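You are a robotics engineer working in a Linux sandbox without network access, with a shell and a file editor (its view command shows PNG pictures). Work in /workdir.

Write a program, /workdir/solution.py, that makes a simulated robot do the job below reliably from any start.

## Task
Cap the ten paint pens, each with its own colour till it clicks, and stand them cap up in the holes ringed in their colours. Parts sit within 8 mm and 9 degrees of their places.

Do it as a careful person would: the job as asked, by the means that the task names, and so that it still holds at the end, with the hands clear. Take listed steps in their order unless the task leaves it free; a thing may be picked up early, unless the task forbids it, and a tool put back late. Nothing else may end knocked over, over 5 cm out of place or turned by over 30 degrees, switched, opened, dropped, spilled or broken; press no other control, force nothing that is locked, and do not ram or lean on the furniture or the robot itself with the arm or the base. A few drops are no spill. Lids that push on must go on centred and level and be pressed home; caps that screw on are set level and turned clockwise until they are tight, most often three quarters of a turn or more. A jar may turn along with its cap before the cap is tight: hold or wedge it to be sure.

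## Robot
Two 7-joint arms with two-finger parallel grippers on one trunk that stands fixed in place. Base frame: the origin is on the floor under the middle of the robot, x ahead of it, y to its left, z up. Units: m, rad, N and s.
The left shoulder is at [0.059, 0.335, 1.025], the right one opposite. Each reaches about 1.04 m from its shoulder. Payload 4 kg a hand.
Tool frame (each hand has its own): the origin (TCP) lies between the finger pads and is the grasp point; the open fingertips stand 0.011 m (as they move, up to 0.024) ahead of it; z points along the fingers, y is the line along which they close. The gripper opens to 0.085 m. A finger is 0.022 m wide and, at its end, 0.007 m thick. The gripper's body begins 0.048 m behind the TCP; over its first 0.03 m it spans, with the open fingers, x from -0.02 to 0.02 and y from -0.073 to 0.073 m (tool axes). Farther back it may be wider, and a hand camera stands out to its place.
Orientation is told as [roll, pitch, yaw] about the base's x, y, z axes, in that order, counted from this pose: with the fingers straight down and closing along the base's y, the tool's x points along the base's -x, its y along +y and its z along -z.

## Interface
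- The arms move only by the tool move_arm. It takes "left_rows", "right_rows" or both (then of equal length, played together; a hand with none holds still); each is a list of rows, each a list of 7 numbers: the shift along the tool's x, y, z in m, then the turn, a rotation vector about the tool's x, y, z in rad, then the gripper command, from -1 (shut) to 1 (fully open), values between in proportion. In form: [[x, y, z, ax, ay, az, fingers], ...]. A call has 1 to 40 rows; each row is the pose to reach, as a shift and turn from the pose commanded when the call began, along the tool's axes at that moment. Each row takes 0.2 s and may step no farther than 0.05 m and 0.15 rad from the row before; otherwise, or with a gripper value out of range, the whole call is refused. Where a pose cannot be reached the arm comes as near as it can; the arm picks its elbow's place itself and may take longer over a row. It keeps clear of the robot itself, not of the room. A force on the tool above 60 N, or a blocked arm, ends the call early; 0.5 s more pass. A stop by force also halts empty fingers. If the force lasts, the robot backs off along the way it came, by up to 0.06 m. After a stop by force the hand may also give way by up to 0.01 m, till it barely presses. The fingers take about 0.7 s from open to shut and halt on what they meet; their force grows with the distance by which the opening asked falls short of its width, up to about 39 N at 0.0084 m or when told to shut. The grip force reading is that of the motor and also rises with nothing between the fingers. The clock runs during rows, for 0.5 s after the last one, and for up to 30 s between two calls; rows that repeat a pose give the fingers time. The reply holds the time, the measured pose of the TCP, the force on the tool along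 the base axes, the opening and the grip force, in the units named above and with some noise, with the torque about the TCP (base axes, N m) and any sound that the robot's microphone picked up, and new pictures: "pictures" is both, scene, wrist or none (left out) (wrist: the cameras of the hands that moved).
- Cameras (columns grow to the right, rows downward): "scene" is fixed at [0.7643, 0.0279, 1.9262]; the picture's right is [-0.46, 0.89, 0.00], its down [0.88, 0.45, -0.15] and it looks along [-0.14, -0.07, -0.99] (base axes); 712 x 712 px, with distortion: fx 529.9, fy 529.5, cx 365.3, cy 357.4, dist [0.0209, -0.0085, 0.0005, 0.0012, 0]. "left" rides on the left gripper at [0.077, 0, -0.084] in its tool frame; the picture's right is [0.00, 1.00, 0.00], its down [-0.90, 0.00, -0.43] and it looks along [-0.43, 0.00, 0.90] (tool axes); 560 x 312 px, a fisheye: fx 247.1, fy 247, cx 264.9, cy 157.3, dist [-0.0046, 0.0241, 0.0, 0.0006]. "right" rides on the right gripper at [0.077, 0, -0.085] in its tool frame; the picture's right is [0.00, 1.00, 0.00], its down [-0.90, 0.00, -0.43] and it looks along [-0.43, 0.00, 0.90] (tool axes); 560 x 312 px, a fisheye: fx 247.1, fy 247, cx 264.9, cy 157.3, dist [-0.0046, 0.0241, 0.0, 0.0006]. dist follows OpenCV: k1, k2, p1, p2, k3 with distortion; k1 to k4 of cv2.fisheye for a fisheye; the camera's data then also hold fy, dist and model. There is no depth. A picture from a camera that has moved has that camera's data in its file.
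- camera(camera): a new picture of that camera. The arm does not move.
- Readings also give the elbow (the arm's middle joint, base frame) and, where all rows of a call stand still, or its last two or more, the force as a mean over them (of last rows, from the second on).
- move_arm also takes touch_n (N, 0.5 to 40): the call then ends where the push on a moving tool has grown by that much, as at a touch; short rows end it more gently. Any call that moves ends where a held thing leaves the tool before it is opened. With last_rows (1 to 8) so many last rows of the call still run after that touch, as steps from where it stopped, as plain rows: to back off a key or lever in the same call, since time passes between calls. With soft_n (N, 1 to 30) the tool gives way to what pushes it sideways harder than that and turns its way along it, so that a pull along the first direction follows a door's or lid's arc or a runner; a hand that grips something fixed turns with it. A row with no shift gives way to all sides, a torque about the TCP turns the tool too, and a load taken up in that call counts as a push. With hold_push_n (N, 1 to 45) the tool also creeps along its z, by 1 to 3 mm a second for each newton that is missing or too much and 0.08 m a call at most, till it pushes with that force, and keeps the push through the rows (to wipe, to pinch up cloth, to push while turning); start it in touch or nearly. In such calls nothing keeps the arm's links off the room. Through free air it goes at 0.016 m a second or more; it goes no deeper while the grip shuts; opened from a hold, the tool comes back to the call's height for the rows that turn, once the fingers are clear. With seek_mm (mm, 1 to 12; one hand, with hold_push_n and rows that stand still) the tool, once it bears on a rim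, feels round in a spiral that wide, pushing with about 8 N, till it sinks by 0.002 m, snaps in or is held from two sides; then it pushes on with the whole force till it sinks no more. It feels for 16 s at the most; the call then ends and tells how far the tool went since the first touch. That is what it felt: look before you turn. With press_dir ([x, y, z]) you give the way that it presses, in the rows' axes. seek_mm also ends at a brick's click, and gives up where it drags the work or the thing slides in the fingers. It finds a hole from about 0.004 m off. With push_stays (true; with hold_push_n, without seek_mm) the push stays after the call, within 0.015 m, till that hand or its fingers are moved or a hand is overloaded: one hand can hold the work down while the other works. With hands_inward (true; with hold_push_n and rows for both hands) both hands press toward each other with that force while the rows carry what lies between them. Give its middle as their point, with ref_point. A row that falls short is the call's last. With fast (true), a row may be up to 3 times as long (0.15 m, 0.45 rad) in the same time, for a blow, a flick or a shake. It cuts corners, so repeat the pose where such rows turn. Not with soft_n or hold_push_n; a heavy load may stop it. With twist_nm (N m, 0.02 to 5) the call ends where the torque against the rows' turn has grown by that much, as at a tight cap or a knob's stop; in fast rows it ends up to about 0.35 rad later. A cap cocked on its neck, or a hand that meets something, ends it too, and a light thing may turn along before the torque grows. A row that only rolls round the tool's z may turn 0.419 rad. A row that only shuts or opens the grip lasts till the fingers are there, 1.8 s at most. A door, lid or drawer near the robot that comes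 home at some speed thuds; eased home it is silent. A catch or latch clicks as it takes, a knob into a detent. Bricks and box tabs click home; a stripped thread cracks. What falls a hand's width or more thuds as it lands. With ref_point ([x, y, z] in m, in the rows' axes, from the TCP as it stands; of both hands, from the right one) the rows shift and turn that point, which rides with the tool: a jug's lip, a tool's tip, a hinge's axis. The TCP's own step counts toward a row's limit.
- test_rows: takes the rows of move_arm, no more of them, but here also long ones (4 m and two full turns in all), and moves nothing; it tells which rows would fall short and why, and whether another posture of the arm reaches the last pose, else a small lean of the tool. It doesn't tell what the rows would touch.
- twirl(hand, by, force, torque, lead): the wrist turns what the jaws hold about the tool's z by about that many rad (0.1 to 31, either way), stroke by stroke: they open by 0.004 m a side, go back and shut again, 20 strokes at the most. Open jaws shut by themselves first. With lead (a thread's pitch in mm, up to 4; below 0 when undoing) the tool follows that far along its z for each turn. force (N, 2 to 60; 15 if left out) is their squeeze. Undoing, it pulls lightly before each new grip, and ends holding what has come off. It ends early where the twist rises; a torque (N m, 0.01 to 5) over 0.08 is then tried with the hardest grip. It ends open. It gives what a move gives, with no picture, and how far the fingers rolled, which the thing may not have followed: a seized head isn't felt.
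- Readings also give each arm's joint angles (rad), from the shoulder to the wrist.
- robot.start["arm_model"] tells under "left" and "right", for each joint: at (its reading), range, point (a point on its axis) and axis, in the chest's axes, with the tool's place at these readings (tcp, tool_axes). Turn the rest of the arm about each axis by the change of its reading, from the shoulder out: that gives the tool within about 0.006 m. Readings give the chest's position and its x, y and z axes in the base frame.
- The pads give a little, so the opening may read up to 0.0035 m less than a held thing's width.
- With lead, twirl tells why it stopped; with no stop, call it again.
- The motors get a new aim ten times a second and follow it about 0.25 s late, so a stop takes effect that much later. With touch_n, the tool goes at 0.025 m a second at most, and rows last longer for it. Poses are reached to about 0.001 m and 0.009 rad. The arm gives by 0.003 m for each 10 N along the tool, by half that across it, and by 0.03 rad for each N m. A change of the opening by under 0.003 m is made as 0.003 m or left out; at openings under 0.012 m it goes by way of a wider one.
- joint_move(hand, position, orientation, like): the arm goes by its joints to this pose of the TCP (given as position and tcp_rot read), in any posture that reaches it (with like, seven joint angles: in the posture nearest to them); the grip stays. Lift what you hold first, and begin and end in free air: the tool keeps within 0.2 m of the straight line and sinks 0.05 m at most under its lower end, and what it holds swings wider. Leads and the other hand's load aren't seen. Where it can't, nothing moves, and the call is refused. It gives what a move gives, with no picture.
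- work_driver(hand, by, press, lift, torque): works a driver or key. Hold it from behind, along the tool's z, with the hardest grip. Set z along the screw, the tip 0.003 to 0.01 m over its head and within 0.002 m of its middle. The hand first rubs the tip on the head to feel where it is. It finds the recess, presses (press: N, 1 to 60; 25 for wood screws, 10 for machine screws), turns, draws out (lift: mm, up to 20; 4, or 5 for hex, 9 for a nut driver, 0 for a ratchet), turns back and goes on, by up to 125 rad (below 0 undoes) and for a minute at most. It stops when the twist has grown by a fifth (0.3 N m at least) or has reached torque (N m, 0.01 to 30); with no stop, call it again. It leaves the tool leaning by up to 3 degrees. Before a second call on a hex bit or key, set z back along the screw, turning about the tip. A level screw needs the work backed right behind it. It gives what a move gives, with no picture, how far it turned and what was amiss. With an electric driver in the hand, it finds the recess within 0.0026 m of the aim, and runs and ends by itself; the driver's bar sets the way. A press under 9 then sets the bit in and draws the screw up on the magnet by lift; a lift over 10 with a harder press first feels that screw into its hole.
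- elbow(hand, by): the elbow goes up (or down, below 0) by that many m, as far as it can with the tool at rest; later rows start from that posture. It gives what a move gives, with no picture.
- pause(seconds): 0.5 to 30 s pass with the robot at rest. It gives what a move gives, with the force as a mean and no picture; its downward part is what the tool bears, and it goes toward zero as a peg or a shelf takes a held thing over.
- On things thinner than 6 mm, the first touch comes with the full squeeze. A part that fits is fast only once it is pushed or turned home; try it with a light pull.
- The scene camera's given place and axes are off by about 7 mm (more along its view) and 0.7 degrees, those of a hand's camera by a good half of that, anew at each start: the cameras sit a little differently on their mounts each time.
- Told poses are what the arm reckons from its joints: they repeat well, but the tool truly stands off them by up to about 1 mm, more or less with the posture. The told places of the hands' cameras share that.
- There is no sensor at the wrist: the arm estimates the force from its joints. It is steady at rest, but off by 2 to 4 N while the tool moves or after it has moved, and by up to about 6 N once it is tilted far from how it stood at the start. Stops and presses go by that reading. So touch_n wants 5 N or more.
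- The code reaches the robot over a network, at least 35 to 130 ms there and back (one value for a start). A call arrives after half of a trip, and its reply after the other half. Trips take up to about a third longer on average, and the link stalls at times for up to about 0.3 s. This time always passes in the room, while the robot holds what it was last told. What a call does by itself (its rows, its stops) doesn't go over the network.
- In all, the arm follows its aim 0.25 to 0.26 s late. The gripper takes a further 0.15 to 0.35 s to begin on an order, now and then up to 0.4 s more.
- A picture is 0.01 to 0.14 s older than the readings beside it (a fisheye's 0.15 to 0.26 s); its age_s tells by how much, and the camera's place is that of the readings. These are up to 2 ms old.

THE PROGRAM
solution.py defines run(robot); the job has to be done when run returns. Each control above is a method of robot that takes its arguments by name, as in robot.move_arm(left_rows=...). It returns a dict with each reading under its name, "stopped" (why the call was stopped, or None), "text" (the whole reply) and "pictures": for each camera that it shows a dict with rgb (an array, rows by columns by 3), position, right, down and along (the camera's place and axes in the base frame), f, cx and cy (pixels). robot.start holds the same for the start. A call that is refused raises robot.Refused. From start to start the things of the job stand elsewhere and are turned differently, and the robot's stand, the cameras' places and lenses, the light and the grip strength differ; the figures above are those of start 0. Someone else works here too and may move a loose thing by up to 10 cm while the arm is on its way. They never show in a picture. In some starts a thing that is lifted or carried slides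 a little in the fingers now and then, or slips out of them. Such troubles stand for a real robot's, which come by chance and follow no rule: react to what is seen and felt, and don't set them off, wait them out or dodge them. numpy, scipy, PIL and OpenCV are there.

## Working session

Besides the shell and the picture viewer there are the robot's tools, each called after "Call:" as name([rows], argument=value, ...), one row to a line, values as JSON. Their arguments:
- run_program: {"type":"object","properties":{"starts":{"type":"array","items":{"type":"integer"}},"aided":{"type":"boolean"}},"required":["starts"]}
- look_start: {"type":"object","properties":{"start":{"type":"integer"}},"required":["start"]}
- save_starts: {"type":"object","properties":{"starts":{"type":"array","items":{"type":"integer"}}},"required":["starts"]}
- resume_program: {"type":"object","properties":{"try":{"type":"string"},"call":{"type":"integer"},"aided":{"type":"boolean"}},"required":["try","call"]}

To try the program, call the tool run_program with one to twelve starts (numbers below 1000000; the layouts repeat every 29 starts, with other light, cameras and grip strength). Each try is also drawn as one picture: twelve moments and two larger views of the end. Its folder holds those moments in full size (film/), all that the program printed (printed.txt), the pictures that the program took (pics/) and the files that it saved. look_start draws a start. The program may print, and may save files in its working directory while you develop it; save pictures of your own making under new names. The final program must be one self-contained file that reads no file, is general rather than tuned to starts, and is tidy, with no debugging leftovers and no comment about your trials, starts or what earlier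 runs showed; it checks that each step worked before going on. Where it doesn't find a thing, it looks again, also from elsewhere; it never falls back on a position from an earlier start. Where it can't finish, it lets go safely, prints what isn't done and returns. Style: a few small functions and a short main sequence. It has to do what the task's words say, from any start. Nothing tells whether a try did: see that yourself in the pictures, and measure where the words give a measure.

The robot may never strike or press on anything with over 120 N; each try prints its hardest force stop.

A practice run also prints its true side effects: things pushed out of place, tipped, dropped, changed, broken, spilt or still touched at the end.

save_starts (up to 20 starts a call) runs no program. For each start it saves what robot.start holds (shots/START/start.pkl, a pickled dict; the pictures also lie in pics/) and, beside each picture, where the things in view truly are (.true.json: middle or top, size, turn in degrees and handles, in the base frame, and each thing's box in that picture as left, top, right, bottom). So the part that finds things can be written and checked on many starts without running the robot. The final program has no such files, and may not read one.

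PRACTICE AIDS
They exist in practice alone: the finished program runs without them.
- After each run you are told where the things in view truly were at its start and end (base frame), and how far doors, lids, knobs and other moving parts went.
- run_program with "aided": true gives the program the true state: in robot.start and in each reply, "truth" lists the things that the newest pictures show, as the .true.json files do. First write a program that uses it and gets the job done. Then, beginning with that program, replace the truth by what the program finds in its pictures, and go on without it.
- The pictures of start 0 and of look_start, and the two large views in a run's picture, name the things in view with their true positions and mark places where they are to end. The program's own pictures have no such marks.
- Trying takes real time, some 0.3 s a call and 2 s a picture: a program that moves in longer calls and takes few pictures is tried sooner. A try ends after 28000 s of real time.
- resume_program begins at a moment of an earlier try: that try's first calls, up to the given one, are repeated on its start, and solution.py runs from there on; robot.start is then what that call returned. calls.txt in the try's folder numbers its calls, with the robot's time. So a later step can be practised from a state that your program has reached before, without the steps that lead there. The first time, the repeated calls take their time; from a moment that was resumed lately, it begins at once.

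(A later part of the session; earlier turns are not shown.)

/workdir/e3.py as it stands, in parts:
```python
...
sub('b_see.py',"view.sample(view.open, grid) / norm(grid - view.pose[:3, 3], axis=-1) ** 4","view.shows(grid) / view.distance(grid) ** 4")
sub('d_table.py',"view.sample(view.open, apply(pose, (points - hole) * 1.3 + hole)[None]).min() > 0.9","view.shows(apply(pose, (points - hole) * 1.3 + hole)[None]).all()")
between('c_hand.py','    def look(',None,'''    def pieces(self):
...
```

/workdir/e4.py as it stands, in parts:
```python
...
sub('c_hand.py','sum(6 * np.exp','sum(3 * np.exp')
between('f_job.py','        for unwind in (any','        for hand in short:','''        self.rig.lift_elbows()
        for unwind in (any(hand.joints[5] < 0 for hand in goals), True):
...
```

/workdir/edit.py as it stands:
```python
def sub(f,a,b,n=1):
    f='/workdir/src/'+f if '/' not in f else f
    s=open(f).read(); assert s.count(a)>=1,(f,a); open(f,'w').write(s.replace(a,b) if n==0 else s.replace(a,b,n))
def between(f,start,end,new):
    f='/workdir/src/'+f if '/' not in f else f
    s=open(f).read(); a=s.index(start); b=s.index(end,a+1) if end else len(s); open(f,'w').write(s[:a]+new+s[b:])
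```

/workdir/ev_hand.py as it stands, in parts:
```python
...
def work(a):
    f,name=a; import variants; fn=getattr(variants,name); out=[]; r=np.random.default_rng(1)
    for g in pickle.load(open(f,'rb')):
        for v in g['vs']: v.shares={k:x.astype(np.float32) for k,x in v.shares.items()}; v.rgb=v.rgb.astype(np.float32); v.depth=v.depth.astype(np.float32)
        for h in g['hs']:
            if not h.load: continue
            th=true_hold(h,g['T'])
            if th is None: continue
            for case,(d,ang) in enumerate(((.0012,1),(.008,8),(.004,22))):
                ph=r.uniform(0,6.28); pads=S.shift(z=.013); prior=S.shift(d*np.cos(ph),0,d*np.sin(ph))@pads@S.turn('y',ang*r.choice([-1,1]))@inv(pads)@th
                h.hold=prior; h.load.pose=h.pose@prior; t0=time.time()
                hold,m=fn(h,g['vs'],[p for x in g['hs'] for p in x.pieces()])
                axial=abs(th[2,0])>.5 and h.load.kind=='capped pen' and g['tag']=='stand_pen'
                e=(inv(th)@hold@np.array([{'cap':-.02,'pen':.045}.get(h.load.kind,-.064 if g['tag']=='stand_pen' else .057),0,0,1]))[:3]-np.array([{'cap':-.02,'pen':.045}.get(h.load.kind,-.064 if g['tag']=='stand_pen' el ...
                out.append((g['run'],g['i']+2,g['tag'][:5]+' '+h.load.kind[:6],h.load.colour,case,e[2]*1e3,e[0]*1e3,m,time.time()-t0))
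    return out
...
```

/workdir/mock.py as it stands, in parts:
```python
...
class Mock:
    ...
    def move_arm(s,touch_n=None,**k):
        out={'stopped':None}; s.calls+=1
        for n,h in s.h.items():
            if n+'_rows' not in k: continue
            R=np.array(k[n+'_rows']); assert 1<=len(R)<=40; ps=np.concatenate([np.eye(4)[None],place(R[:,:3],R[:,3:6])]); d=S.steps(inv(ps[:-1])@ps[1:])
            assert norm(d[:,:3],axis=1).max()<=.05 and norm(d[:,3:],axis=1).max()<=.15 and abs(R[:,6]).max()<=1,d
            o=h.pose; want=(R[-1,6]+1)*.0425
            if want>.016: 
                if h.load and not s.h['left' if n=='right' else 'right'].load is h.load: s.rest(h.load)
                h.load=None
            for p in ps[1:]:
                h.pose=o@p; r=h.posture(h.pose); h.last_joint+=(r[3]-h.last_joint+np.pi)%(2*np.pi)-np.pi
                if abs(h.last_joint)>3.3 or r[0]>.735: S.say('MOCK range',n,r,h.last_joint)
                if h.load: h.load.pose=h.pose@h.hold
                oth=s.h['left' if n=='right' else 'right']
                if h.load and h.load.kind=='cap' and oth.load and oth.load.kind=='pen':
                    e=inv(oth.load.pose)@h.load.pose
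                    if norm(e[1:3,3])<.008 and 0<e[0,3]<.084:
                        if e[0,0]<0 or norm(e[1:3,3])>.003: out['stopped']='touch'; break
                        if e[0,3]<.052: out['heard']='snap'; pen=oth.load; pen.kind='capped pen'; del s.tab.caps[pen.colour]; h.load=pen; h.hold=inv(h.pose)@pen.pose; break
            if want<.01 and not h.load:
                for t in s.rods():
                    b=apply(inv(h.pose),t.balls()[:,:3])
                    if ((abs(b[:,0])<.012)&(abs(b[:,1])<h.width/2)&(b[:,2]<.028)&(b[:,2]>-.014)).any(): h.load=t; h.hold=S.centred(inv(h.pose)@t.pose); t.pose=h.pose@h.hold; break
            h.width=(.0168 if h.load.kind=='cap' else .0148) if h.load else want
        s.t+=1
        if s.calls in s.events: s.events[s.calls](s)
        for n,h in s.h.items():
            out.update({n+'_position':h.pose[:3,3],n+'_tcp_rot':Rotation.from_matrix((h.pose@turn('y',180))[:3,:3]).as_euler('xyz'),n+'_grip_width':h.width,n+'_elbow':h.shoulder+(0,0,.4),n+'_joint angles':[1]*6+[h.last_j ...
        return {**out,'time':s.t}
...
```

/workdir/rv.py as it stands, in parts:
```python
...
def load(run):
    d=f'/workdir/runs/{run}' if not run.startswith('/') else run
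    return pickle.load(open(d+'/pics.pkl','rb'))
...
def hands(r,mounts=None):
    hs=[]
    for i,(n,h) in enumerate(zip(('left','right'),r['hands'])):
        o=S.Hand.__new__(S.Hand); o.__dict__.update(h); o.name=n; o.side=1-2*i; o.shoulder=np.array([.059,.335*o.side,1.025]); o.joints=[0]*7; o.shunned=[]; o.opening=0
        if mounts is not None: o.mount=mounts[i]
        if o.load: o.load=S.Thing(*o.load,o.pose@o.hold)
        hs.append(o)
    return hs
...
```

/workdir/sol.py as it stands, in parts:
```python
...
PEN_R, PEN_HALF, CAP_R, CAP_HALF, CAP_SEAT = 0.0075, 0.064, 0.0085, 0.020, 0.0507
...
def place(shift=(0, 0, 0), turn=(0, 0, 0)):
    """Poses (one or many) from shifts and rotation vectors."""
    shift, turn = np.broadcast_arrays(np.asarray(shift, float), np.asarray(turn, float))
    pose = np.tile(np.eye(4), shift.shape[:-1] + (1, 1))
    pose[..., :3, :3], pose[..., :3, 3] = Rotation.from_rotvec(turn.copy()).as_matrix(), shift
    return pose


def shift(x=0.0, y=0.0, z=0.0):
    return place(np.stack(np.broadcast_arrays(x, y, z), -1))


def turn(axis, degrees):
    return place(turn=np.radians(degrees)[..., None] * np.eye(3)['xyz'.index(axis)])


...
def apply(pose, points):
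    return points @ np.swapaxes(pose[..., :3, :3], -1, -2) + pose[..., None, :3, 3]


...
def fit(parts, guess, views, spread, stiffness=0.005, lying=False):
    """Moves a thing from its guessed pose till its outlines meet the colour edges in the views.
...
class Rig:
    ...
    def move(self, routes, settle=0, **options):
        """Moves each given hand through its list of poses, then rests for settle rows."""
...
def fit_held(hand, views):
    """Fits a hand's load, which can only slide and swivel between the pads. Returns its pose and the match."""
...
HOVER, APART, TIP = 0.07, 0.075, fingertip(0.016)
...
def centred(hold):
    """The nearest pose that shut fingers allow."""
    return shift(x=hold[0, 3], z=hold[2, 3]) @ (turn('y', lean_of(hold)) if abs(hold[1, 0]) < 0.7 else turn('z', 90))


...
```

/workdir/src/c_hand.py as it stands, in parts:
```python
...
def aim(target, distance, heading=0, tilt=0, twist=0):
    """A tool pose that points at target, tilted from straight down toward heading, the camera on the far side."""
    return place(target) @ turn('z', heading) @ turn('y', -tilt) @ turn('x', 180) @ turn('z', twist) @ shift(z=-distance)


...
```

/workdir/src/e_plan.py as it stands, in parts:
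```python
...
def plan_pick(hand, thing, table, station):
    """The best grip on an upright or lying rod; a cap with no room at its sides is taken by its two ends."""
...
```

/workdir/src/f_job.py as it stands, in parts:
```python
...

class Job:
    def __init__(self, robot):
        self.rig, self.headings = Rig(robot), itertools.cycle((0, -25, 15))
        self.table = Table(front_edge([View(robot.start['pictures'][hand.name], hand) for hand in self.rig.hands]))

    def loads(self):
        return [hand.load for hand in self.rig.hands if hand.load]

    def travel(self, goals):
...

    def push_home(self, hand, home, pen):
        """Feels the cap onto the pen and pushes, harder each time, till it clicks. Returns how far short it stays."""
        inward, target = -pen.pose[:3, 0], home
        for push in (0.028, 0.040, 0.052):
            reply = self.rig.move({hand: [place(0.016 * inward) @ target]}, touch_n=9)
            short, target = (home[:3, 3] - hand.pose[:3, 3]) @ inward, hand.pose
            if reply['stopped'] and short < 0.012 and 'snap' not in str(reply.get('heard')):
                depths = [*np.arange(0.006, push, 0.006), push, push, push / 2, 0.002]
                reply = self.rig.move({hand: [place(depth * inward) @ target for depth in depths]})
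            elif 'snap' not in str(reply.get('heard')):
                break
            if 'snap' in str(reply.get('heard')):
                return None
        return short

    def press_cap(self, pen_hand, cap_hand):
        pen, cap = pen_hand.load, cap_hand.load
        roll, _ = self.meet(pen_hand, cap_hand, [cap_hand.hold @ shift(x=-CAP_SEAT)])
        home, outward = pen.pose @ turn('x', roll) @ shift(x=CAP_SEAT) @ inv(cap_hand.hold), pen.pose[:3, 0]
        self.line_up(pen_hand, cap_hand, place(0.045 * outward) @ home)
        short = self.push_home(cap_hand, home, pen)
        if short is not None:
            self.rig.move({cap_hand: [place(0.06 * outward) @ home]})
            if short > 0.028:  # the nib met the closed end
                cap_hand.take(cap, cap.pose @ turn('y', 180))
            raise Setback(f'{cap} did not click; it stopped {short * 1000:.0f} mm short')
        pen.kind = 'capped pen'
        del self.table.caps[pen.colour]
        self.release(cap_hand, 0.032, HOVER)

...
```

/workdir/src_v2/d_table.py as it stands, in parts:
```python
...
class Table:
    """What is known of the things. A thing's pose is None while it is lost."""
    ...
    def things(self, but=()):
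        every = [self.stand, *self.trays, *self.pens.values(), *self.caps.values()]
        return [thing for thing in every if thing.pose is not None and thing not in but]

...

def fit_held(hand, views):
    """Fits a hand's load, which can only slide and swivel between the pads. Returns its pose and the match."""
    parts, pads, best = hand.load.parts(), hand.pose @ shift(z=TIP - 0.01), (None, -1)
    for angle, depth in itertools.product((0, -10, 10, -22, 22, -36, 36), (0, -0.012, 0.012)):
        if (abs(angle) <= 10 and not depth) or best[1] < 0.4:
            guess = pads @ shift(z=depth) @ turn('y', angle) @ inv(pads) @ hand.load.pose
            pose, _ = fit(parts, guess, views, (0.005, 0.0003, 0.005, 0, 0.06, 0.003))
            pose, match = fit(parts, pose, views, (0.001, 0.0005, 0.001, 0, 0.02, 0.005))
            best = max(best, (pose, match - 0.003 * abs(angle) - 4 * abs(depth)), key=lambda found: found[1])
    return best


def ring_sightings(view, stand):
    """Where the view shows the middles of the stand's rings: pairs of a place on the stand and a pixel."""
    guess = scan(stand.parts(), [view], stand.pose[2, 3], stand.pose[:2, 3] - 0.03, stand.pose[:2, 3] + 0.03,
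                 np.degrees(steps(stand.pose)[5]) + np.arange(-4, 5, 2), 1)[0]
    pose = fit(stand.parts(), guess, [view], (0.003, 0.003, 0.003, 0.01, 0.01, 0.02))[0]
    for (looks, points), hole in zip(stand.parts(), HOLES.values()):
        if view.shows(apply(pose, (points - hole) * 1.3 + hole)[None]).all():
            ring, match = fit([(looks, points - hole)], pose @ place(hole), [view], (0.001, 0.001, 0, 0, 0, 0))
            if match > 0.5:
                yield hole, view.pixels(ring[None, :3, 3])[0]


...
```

```bash
cd /workdir && cat > e5.py <<'E'
from edit import *
between('f_job.py','    def push_home','    def press_cap','''    def push_home(self, hand, home, pen):
        """Feels the cap onto the pen and pushes, harder each time, till it clicks. Returns None, or how far short it stays."""
        inward, last = -pen.pose[:3, 0], home
        for push in (0.028, 0.040, 0.052):
            touch = self.rig.move({hand: [place(0.016 * inward) @ last]}, touch_n=9)
            short, last = (home[:3, 3] - hand.pose[:3, 3]) @ inward, hand.pose
            depths = [*np.arange(0.006, push, 0.006), push, push, push / 2, 0.002]
            if clicked(touch):
                return None
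            if not touch['stopped'] or short > 0.012:
                break
            if clicked(self.rig.move({hand: [place(depth * inward) @ last for depth in depths]})):
                return None
        return short

''')
sub('f_job.py','class Job:','''def clicked(reply):
    return 'snap' in str(reply.get('heard'))


class Job:''')
E
python3 e5.py && bash mk.sh && cat > variants.py <<'E'
from sol import *
def base(hand,views,pieces):
    pose,m=fit_held(hand,views)
    return centred(inv(hand.pose) @ pose),m
def moved(hand,pose):
    half=CAP_HALF if hand.load.kind=='cap' else PEN_HALF
    ends=np.array([(-half,0,0),(half,0,0)])
    return norm(apply(pose,ends)-apply(hand.load.pose,ends),axis=1).mean()
def mk(stiff,rate,cap,tz=0.0015,ta=0.025,enough=0.4):
    def f(hand,views,pieces):
        parts, pads = hand.load.parts(), hand.pose @ shift(z=TIP - 0.01)
        best = fit(parts, hand.load.pose, views, (tz, 0.0005, tz, 0, ta, 0.005), stiff)
        for angle, depth in itertools.product((0, -10, 10, -22, 22, -36, 36), (0, -0.012, 0.012)):
            if (abs(angle) <= 10 and not depth) or best[1] < enough:
                guess = pads @ shift(z=depth) @ turn('y', angle) @ inv(pads) @ hand.load.pose
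                pose, _ = fit(parts, guess, views, (0.005, 0.0003, 0.005, 0, 0.06, 0.003))
                pose, match = fit(parts, pose, views, (0.001, 0.0005, 0.001, 0, 0.02, 0.005))
                best = max(best, (pose, match - min(rate*moved(hand,pose),cap)), key=lambda found: found[1])
        return centred(inv(hand.pose) @ best[0]),best[1]
    return f
v1=mk(0.01,20,0.12)
v2=mk(0.02,15,0.08)
E
sed -i 's/for case,(d,ang) in enumerate(((.0012,1),(.008,8),(.004,22))):/for case,(d,ang) in enumerate(((.001,.7),(.005,1),(.004,12))):/; s/glob.glob(.cache\/\*.hand.)/glob.glob("cache\/013*.hand")/' ev_hand.py && time python3 ev_hand.py base v1
```

```text
== base t 0.64
meet cap      n 41 | bias  0.2 p50 0.8 p90  2.4 >4: 1 ax90 1.6 | bias -0.0 p50 0.8 p90  2.1 >4: 3 ax90 1.7 | bias  0.1 p50 1.0 p90  3.5 >4: 3 ax90 3.3 
meet capped   n 47 | bias  0.9 p50 1.1 p90  3.1 >4: 4 ax90 1.9 | bias  0.9 p50 1.2 p90  2.8 >4: 3 ax90 2.0 | bias  1.2 p50 1.5 p90  5.2 >4: 7 ax90 2.4 
meet pen      n 85 | bias -0.1 p50 0.8 p90  1.8 >4: 1 ax90 2.1 | bias -0.2 p50 0.8 p90  2.2 >4: 3 ax90 2.0 | bias -0.0 p50 0.9 p90  2.0 >4: 1 ax90 2.0 
stand capped  n 44 | bias -0.6 p50 1.0 p90  2.2 >4: 0 ax90 1.8 | bias -0.7 p50 1.1 p90  2.7 >4: 0 ax90 2.8 | bias -0.5 p50 1.3 p90  2.8 >4: 1 ax90 2.3 
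== v1 t 0.87
meet cap      n 41 | bias  0.0 p50 0.8 p90  1.9 >4: 1 ax90 1.4 | bias  0.4 p50 0.6 p90  2.3 >4: 1 ax90 2.3 | bias -0.1 p50 1.2 p90  4.4 >4: 5 ax90 2.8 
meet capped   n 47 | bias  0.5 p50 0.6 p90  1.8 >4: 0 ax90 1.6 | bias -0.3 p50 1.0 p90  2.7 >4: 4 ax90 3.6 | bias  4.9 p50 4.9 p90 12.6 >4:24 ax90 5.1 
meet pen      n 85 | bias  0.0 p50 0.8 p90  1.7 >4: 0 ax90 1.8 | bias  0.2 p50 0.9 p90  2.0 >4: 2 ax90 2.2 | bias  0.2 p50 1.0 p90  5.4 >4:12 ax90 2.0 
stand capped  n 44 | bias -0.4 p50 0.9 p90  1.9 >4: 0 ax90 1.4 | bias -0.4 p50 0.9 p90  2.6 >4: 1 ax90 3.9 | bias -0.7 p50 1.3 p90  3.1 >4: 3 ax90 2.6 
real	8m27.450s
user	15m33.255s
sys	0m49.934s
```

```bash
cd /workdir && cat > e6.py <<'E'
from edit import *
between('d_table.py','def fit_held','def ring_sightings','''def fit_held(hand, views):
    """Fits a hand's load, which most likely sits as it did, but may have slid or swivelled between the pads.

    Returns its pose and the match.
    """
    load, pads = hand.load, hand.pose @ shift(z=TIP - 0.01)
    parts, points = load.parts(), np.vstack([points for _, points in load.parts()])
    best = fit(parts, load.pose, views, (0.0015, 0.0005, 0.0015, 0, 0.025, 0.005), 0.01)
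    for angle, depth in itertools.product((0, -10, 10, -22, 22, -36, 36), (0, -0.012, 0.012)):
        if (abs(angle) <= 10 and not depth) or best[1] < 0.4:
            guess = pads @ shift(z=depth) @ turn('y', angle) @ inv(pads) @ load.pose
            pose, _ = fit(parts, guess, views, (0.005, 0.0003, 0.005, 0, 0.06, 0.003))
            pose, match = fit(parts, pose, views, (0.001, 0.0005, 0.001, 0, 0.02, 0.005))
            slid = norm(apply(pose - load.pose, points), axis=1).mean()
            best = max(best, (pose, match - min(8 * slid, 0.06)), key=lambda found: found[1])
    return best


''')
sub('/workdir/mock.py',"h.width=(.0168 if h.load.kind=='cap' else .0148)","h.width=(.0398 if abs(h.hold[1,0])>.7 else .0168 if h.load.kind=='cap' else .0148)")
E
python3 e6.py && bash mk.sh && cat > t56.py <<'E'
from rv import *
import time
# endwise grips on every layout's caps as found in the runs
for run in ('013_start0','013_start2','013_start3','013_start4','013_start8','013_start9','013_start10','013_start12'):
    L=load(run); r=L[12]; hs=hands(r); tb=S.Table(.5); th=things(r); tb.stand=th[0]; tb.trays=th[1:3]
    for t in th[3:]: (tb.caps if t.kind=='cap' else tb.pens)[t.colour]=t
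    for h in hs: h.pose=S.aim((.65,.42*h.side,1),0,tilt=15); h.load=None
    for c,t in tb.caps.items():
        if t.pose is None: continue
        cost,g,op,h=min(((*S.plan_pick(h,t,tb,0),h) for h in hs),key=lambda p:p[0]); hold=S.centred(np.linalg.inv(g)@t.pose)
        if op>.04 or cost>.7: print(run,c,h.name,t.pose[:3,3]*1e3,'cost %.1f open %.1f'%(cost,op*1e3),hold[[0,2],3]*1e3,'tilt %.0f'%np.degrees(np.arccos(-g[2,2])))
E
python3 t56.py
```

```text
013_start0 yellow left [567.7 358.8 768.5] cost 0.7 open 20.8 [10.2 19.1] tilt 6
013_start0 green right [ 782.  -181.5  768.5] cost 0.6 open 46.3 [-5.  15.2] tilt 14
013_start0 blue left [736.3 436.1 768.5] cost 1.0 open 46.3 [ 5.9 15. ] tilt 14
013_start0 brown right [ 699.  -352.8  774.5] cost 2.0 open 20.5 [ 1.9 23.2] tilt 22
013_start2 red right [ 574.9 -332.   768.5] cost 0.5 open 46.3 [ 5.6 16.1] tilt 1
013_start2 orange right [ 567.3 -475.1  768.5] cost 0.7 open 21.2 [10.1 17.6] tilt 6
013_start2 yellow left [774.3 247.6 768.5] cost 0.6 open 46.3 [-6.  14.9] tilt 11
013_start2 green right [ 747.9 -485.5  768.5] cost 1.3 open 46.4 [ 3.9 15.6] tilt 17
013_start2 blue left [665.8 341.2 774.5] cost 0.9 open 45.5 [ 0.9 18.4] tilt 6
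013_start2 purple right [ 788.6 -399.8  768.5] cost 0.4 open 47.8 [ 0.2 16.4] tilt 13
013_start2 pink left [572.4 347.4 768.5] cost 0.3 open 46.4 [ 2.  16.1] tilt 1
013_start3 red right [ 474.8 -367.1  768.5] cost 0.5 open 46.3 [ 6.2 16.1] tilt 1
013_start3 green right [ 555.3 -359.9  774.5] cost 0.9 open 20.5 [10.8 18.3] tilt 3
013_start3 pink left [601.6 383.2 774.5] cost 0.9 open 45.8 [-5.4 19.2] tilt 16
013_start3 black left [488.2 374.1 774.5] cost 0.7 open 20.6 [ 7.8 20.2] tilt 11
013_start4 red right [ 525.7 -223.6  768.5] cost 0.4 open 46.4 [ 4.3 16.4] tilt 4
013_start4 brown right [ 643.1 -374.3  774.5] cost 1.1 open 45.5 [ 2.8 18.9] tilt 0
013_start8 orange right [ 727.4 -319.2  768.5] cost 0.5 open 46.3 [-5.7 15.8] tilt 4
013_start8 teal left [525.3 353.6 768.5] cost 0.4 open 46.4 [ 4.6 16.1] tilt 1
013_start8 pink left [525.4 250.5 768.5] cost 0.5 open 46.3 [ 5.2 16.1] tilt 1
013_start8 black left [725.2 401.4 768.5] cost 0.5 open 46.3 [-6.1 15.6] tilt 4
013_start9 red right [ 472.  -216.3  768.5] cost 0.4 open 46.3 [ 4.7 16.1] tilt 1
013_start9 orange right [ 606.5 -334.2  768.5] cost 0.7 open 46.3 [ 5.4 15.4] tilt 6
013_start9 green left [474.6 -83.5 768.5] cost 0.5 open 46.2 [ 4.2 16.9] tilt 7
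013_start9 blue left [639.4 437.8 774.5] cost 0.7 open 20.7 [10.2 18.6] tilt 2
013_start10 red right [ 650.2 -286.6  768.5] cost 1.9 open 20.5 [ 0.7 22.8] tilt 21
013_start10 orange right [ 803.6 -314.6  774.5] cost 0.8 open 46.1 [ 6.4 18.5] tilt 16
013_start10 blue left [737.5 485.4 768.5] cost 1.2 open 46.3 [ 5.7 15.1] tilt 15
013_start10 black left [624.2 214.1 768.5] cost 0.3 open 46.9 [ 0. 16.] tilt 1
013_start12 orange right [ 723.5 -271.4  768.5] cost 0.5 open 46.3 [-6.  15.6] tilt 4
013_start12 purple right [ 518.5 -178.2  768.5] cost 0.5 open 46.3 [ 4.9 16.3] tilt 2
013_start12 pink left [523.8 291.6 768.5] cost 0.4 open 46.4 [ 4.2 16.1] tilt 1
013_start12 black left [726.9 455.8 768.5] cost 0.4 open 46.3 [-4.5 15.6] tilt 5
```

```bash
cd /workdir && time python3 mock.py 3 && grep -c . log.txt && grep "MOCK\|SETBACK\|Trace\|Error\|meet cost" log.txt | cut -c1-150 | head -60
```

```text
All ten pens are capped and stand in their holes.
519
   55   18.0 c44 p17   meet cost 0.8 roll 90 [  50.4   13.7 -174.5] pen [ 657.7   -0.  1030.2 -180.   -30. ]
   56   23.0 c52 p19   meet cost 0.6 roll 90 [-14.8  70.1  75. ] pen [ 637.    17.2 1010.6  -80.    30.3]
   58   31.0 c63 p21 MOCK stood orange
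   62   44.0 c86 p28   meet cost 1.1 roll 90 [ 50.7  19.  179.5] pen [ 657.8    0.  1030.3  179.9  -30. ]
   63   49.0 c94 p30   meet cost 0.6 roll 90 [-14.8  70.1  75. ] pen [ 636.9   16.4 1009.8  -79.9   30.3]
   64   57.0 c105 p32 MOCK stood brown
   68   70.0 c128 p39   meet cost 0.0 roll 90 [-39.   18.5  -0.1] pen [ 620.1    0.  1020.     0.     0. ]
   69   75.0 c136 p41   meet cost 0.1 roll 90 [-24.1  66.7  65. ] pen [ 631.4   15.1 1010.4  -59.9   30.2]
   70   83.0 c147 p43 MOCK stood green
   74   96.0 c170 p50   meet cost 0.1 roll 270 [-50.4  24.2   6.4] pen [ 621.    -0.  1014.9   -0.    15. ]
   75  101.0 c178 p52   meet cost 0.4 roll 270 [-14.8  70.1  75. ] pen [ 637.   -16.9 1010.1   80.    30.1]
   77  109.0 c189 p54 MOCK stood pink
   80  122.0 c212 p61   meet cost 0.1 roll 270 [-50.7  17.8  -0.8] pen [ 620.3   -0.  1020.1    0.    -0. ]
   82  127.0 c220 p63   meet cost 0.5 roll 270 [-0. 72. 90.] pen [ 642.9  -17.2 1010.4  100.1   30.2]
   83  135.0 c231 p65 MOCK stood blue
   87  148.0 c254 p72   meet cost 0.1 roll 270 [-50.6  18.1  -0.5] pen [ 619.9   -0.  1020.    -0.     0. ]
   88  153.0 c262 p74   meet cost 0.2 roll 270 [-24.1  66.7  65. ] pen [ 631.5  -14.9 1010.2   60.1   29.8]
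   89  161.0 c273 p76 MOCK stood black
   92  174.0 c296 p83   meet cost 1.3 roll 270 [ 54.   20.3 178.2] pen [ 658.1   -6.6 1025.2  160.   -15. ]
   93  179.0 c304 p85   meet cost 0.6 roll 270 [-14.8  70.1  75. ] pen [ 637.   -17.2 1009.9   79.8   30.4]
   94  187.0 c315 p87 MOCK stood yellow
   98  200.0 c338 p94   meet cost 0.8 roll 90 [  50.7   16.9 -178.2] pen [ 656.2   -5.9 1029.9  160.1  -30. ]
   99  205.0 c346 p96   meet cost 0.4 roll 90 [-14.8  70.1  75. ] pen [ 637.    17.2 1010.2  -80.    30.3]
  100  213.0 c357 p98 MOCK stood purple
  102  228.0 c379 p102 MOCK rest red cap [ 521.8 -474.   767. ]
  104  236.0 c393 p106   meet cost 0.1 roll 90 [-50.7  18.5   0. ] pen [ 620.1    0.  1020.    -0.    -0. ]
  105  241.0 c401 p108   meet cost 0.4 roll 90 [-14.8  70.1  75. ] pen [ 637.    16.9 1010.2  -80.    30.2]
  106  249.0 c412 p110 MOCK stood red
  109  262.0 c435 p117   meet cost 1.2 roll 270 [ 55.1  19.1 179.8] pen [ 659.1   -0.  1025.1 -180.   -15. ]
  110  267.0 c443 p119   meet cost 0.1 roll 270 [-32.7  61.7  55. ] pen [ 631.4  -15.2 1010.4   59.9   30.1]
  111  275.0 c454 p121 MOCK stood teal
real	1m52.209s
user	1m50.763s
sys	0m1.632s
```

```bash
cd /workdir && ls && wc -l src/*.py solution.py && cat mk.sh
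```

```text
base.py
c1.py
c2.py
c3.py
cache
cols.pkl
cols2.pkl
ctx.sh
dbg.py
e1.py
e2.py
e3.py
e4.py
e5.py
e6.py
edit.py
ev_find.py
ev_hand.out
ev_hand.py
ev_near.py
exp.py
exp2.py
firstshort.py
grips.py
holds.py
joints.pkl
kin.py
lg.sh
log.txt
mk.sh
mkcache.py
mock.py
model.py
outl.py
pics
pics.pkl
presses.py
probe1.py
probe2.py
runs
rv.py
shots
show.py
sol.py
sol_ev.py
solution.py
src
src_v1
src_v2
start0
states.pkl
t1.py
t2.py
t25.py
t3.py
t30.py
t31.py
t32.py
t33.py
t34.py
t35.py
t36.py
t37.py
t38.py
t39.py
t4.py
t40.py
t41.py
t42.py
t43.py
t44.py
t45.py
t46.py
t47.py
t48.py
t49.py
t50.py
t51.py
t52.py
t53.py
t54.py
t55.py
t56.py
tk.py
tv1.py
tv2.py
tv3.py
tv4.py
util.py
v
variants.py
vis0.py
   140 src/a_geo.py
   209 src/b_see.py
   244 src/c_hand.py
   184 src/d_table.py
   194 src/e_plan.py
   301 src/f_job.py
    24 src/g_run.py
  1386 solution.py
  2682 total
cd /workdir; cat src/*.py > sol.py; cat sol.py dbg.py $1 > solution.py; python3 -c "import solution"
```

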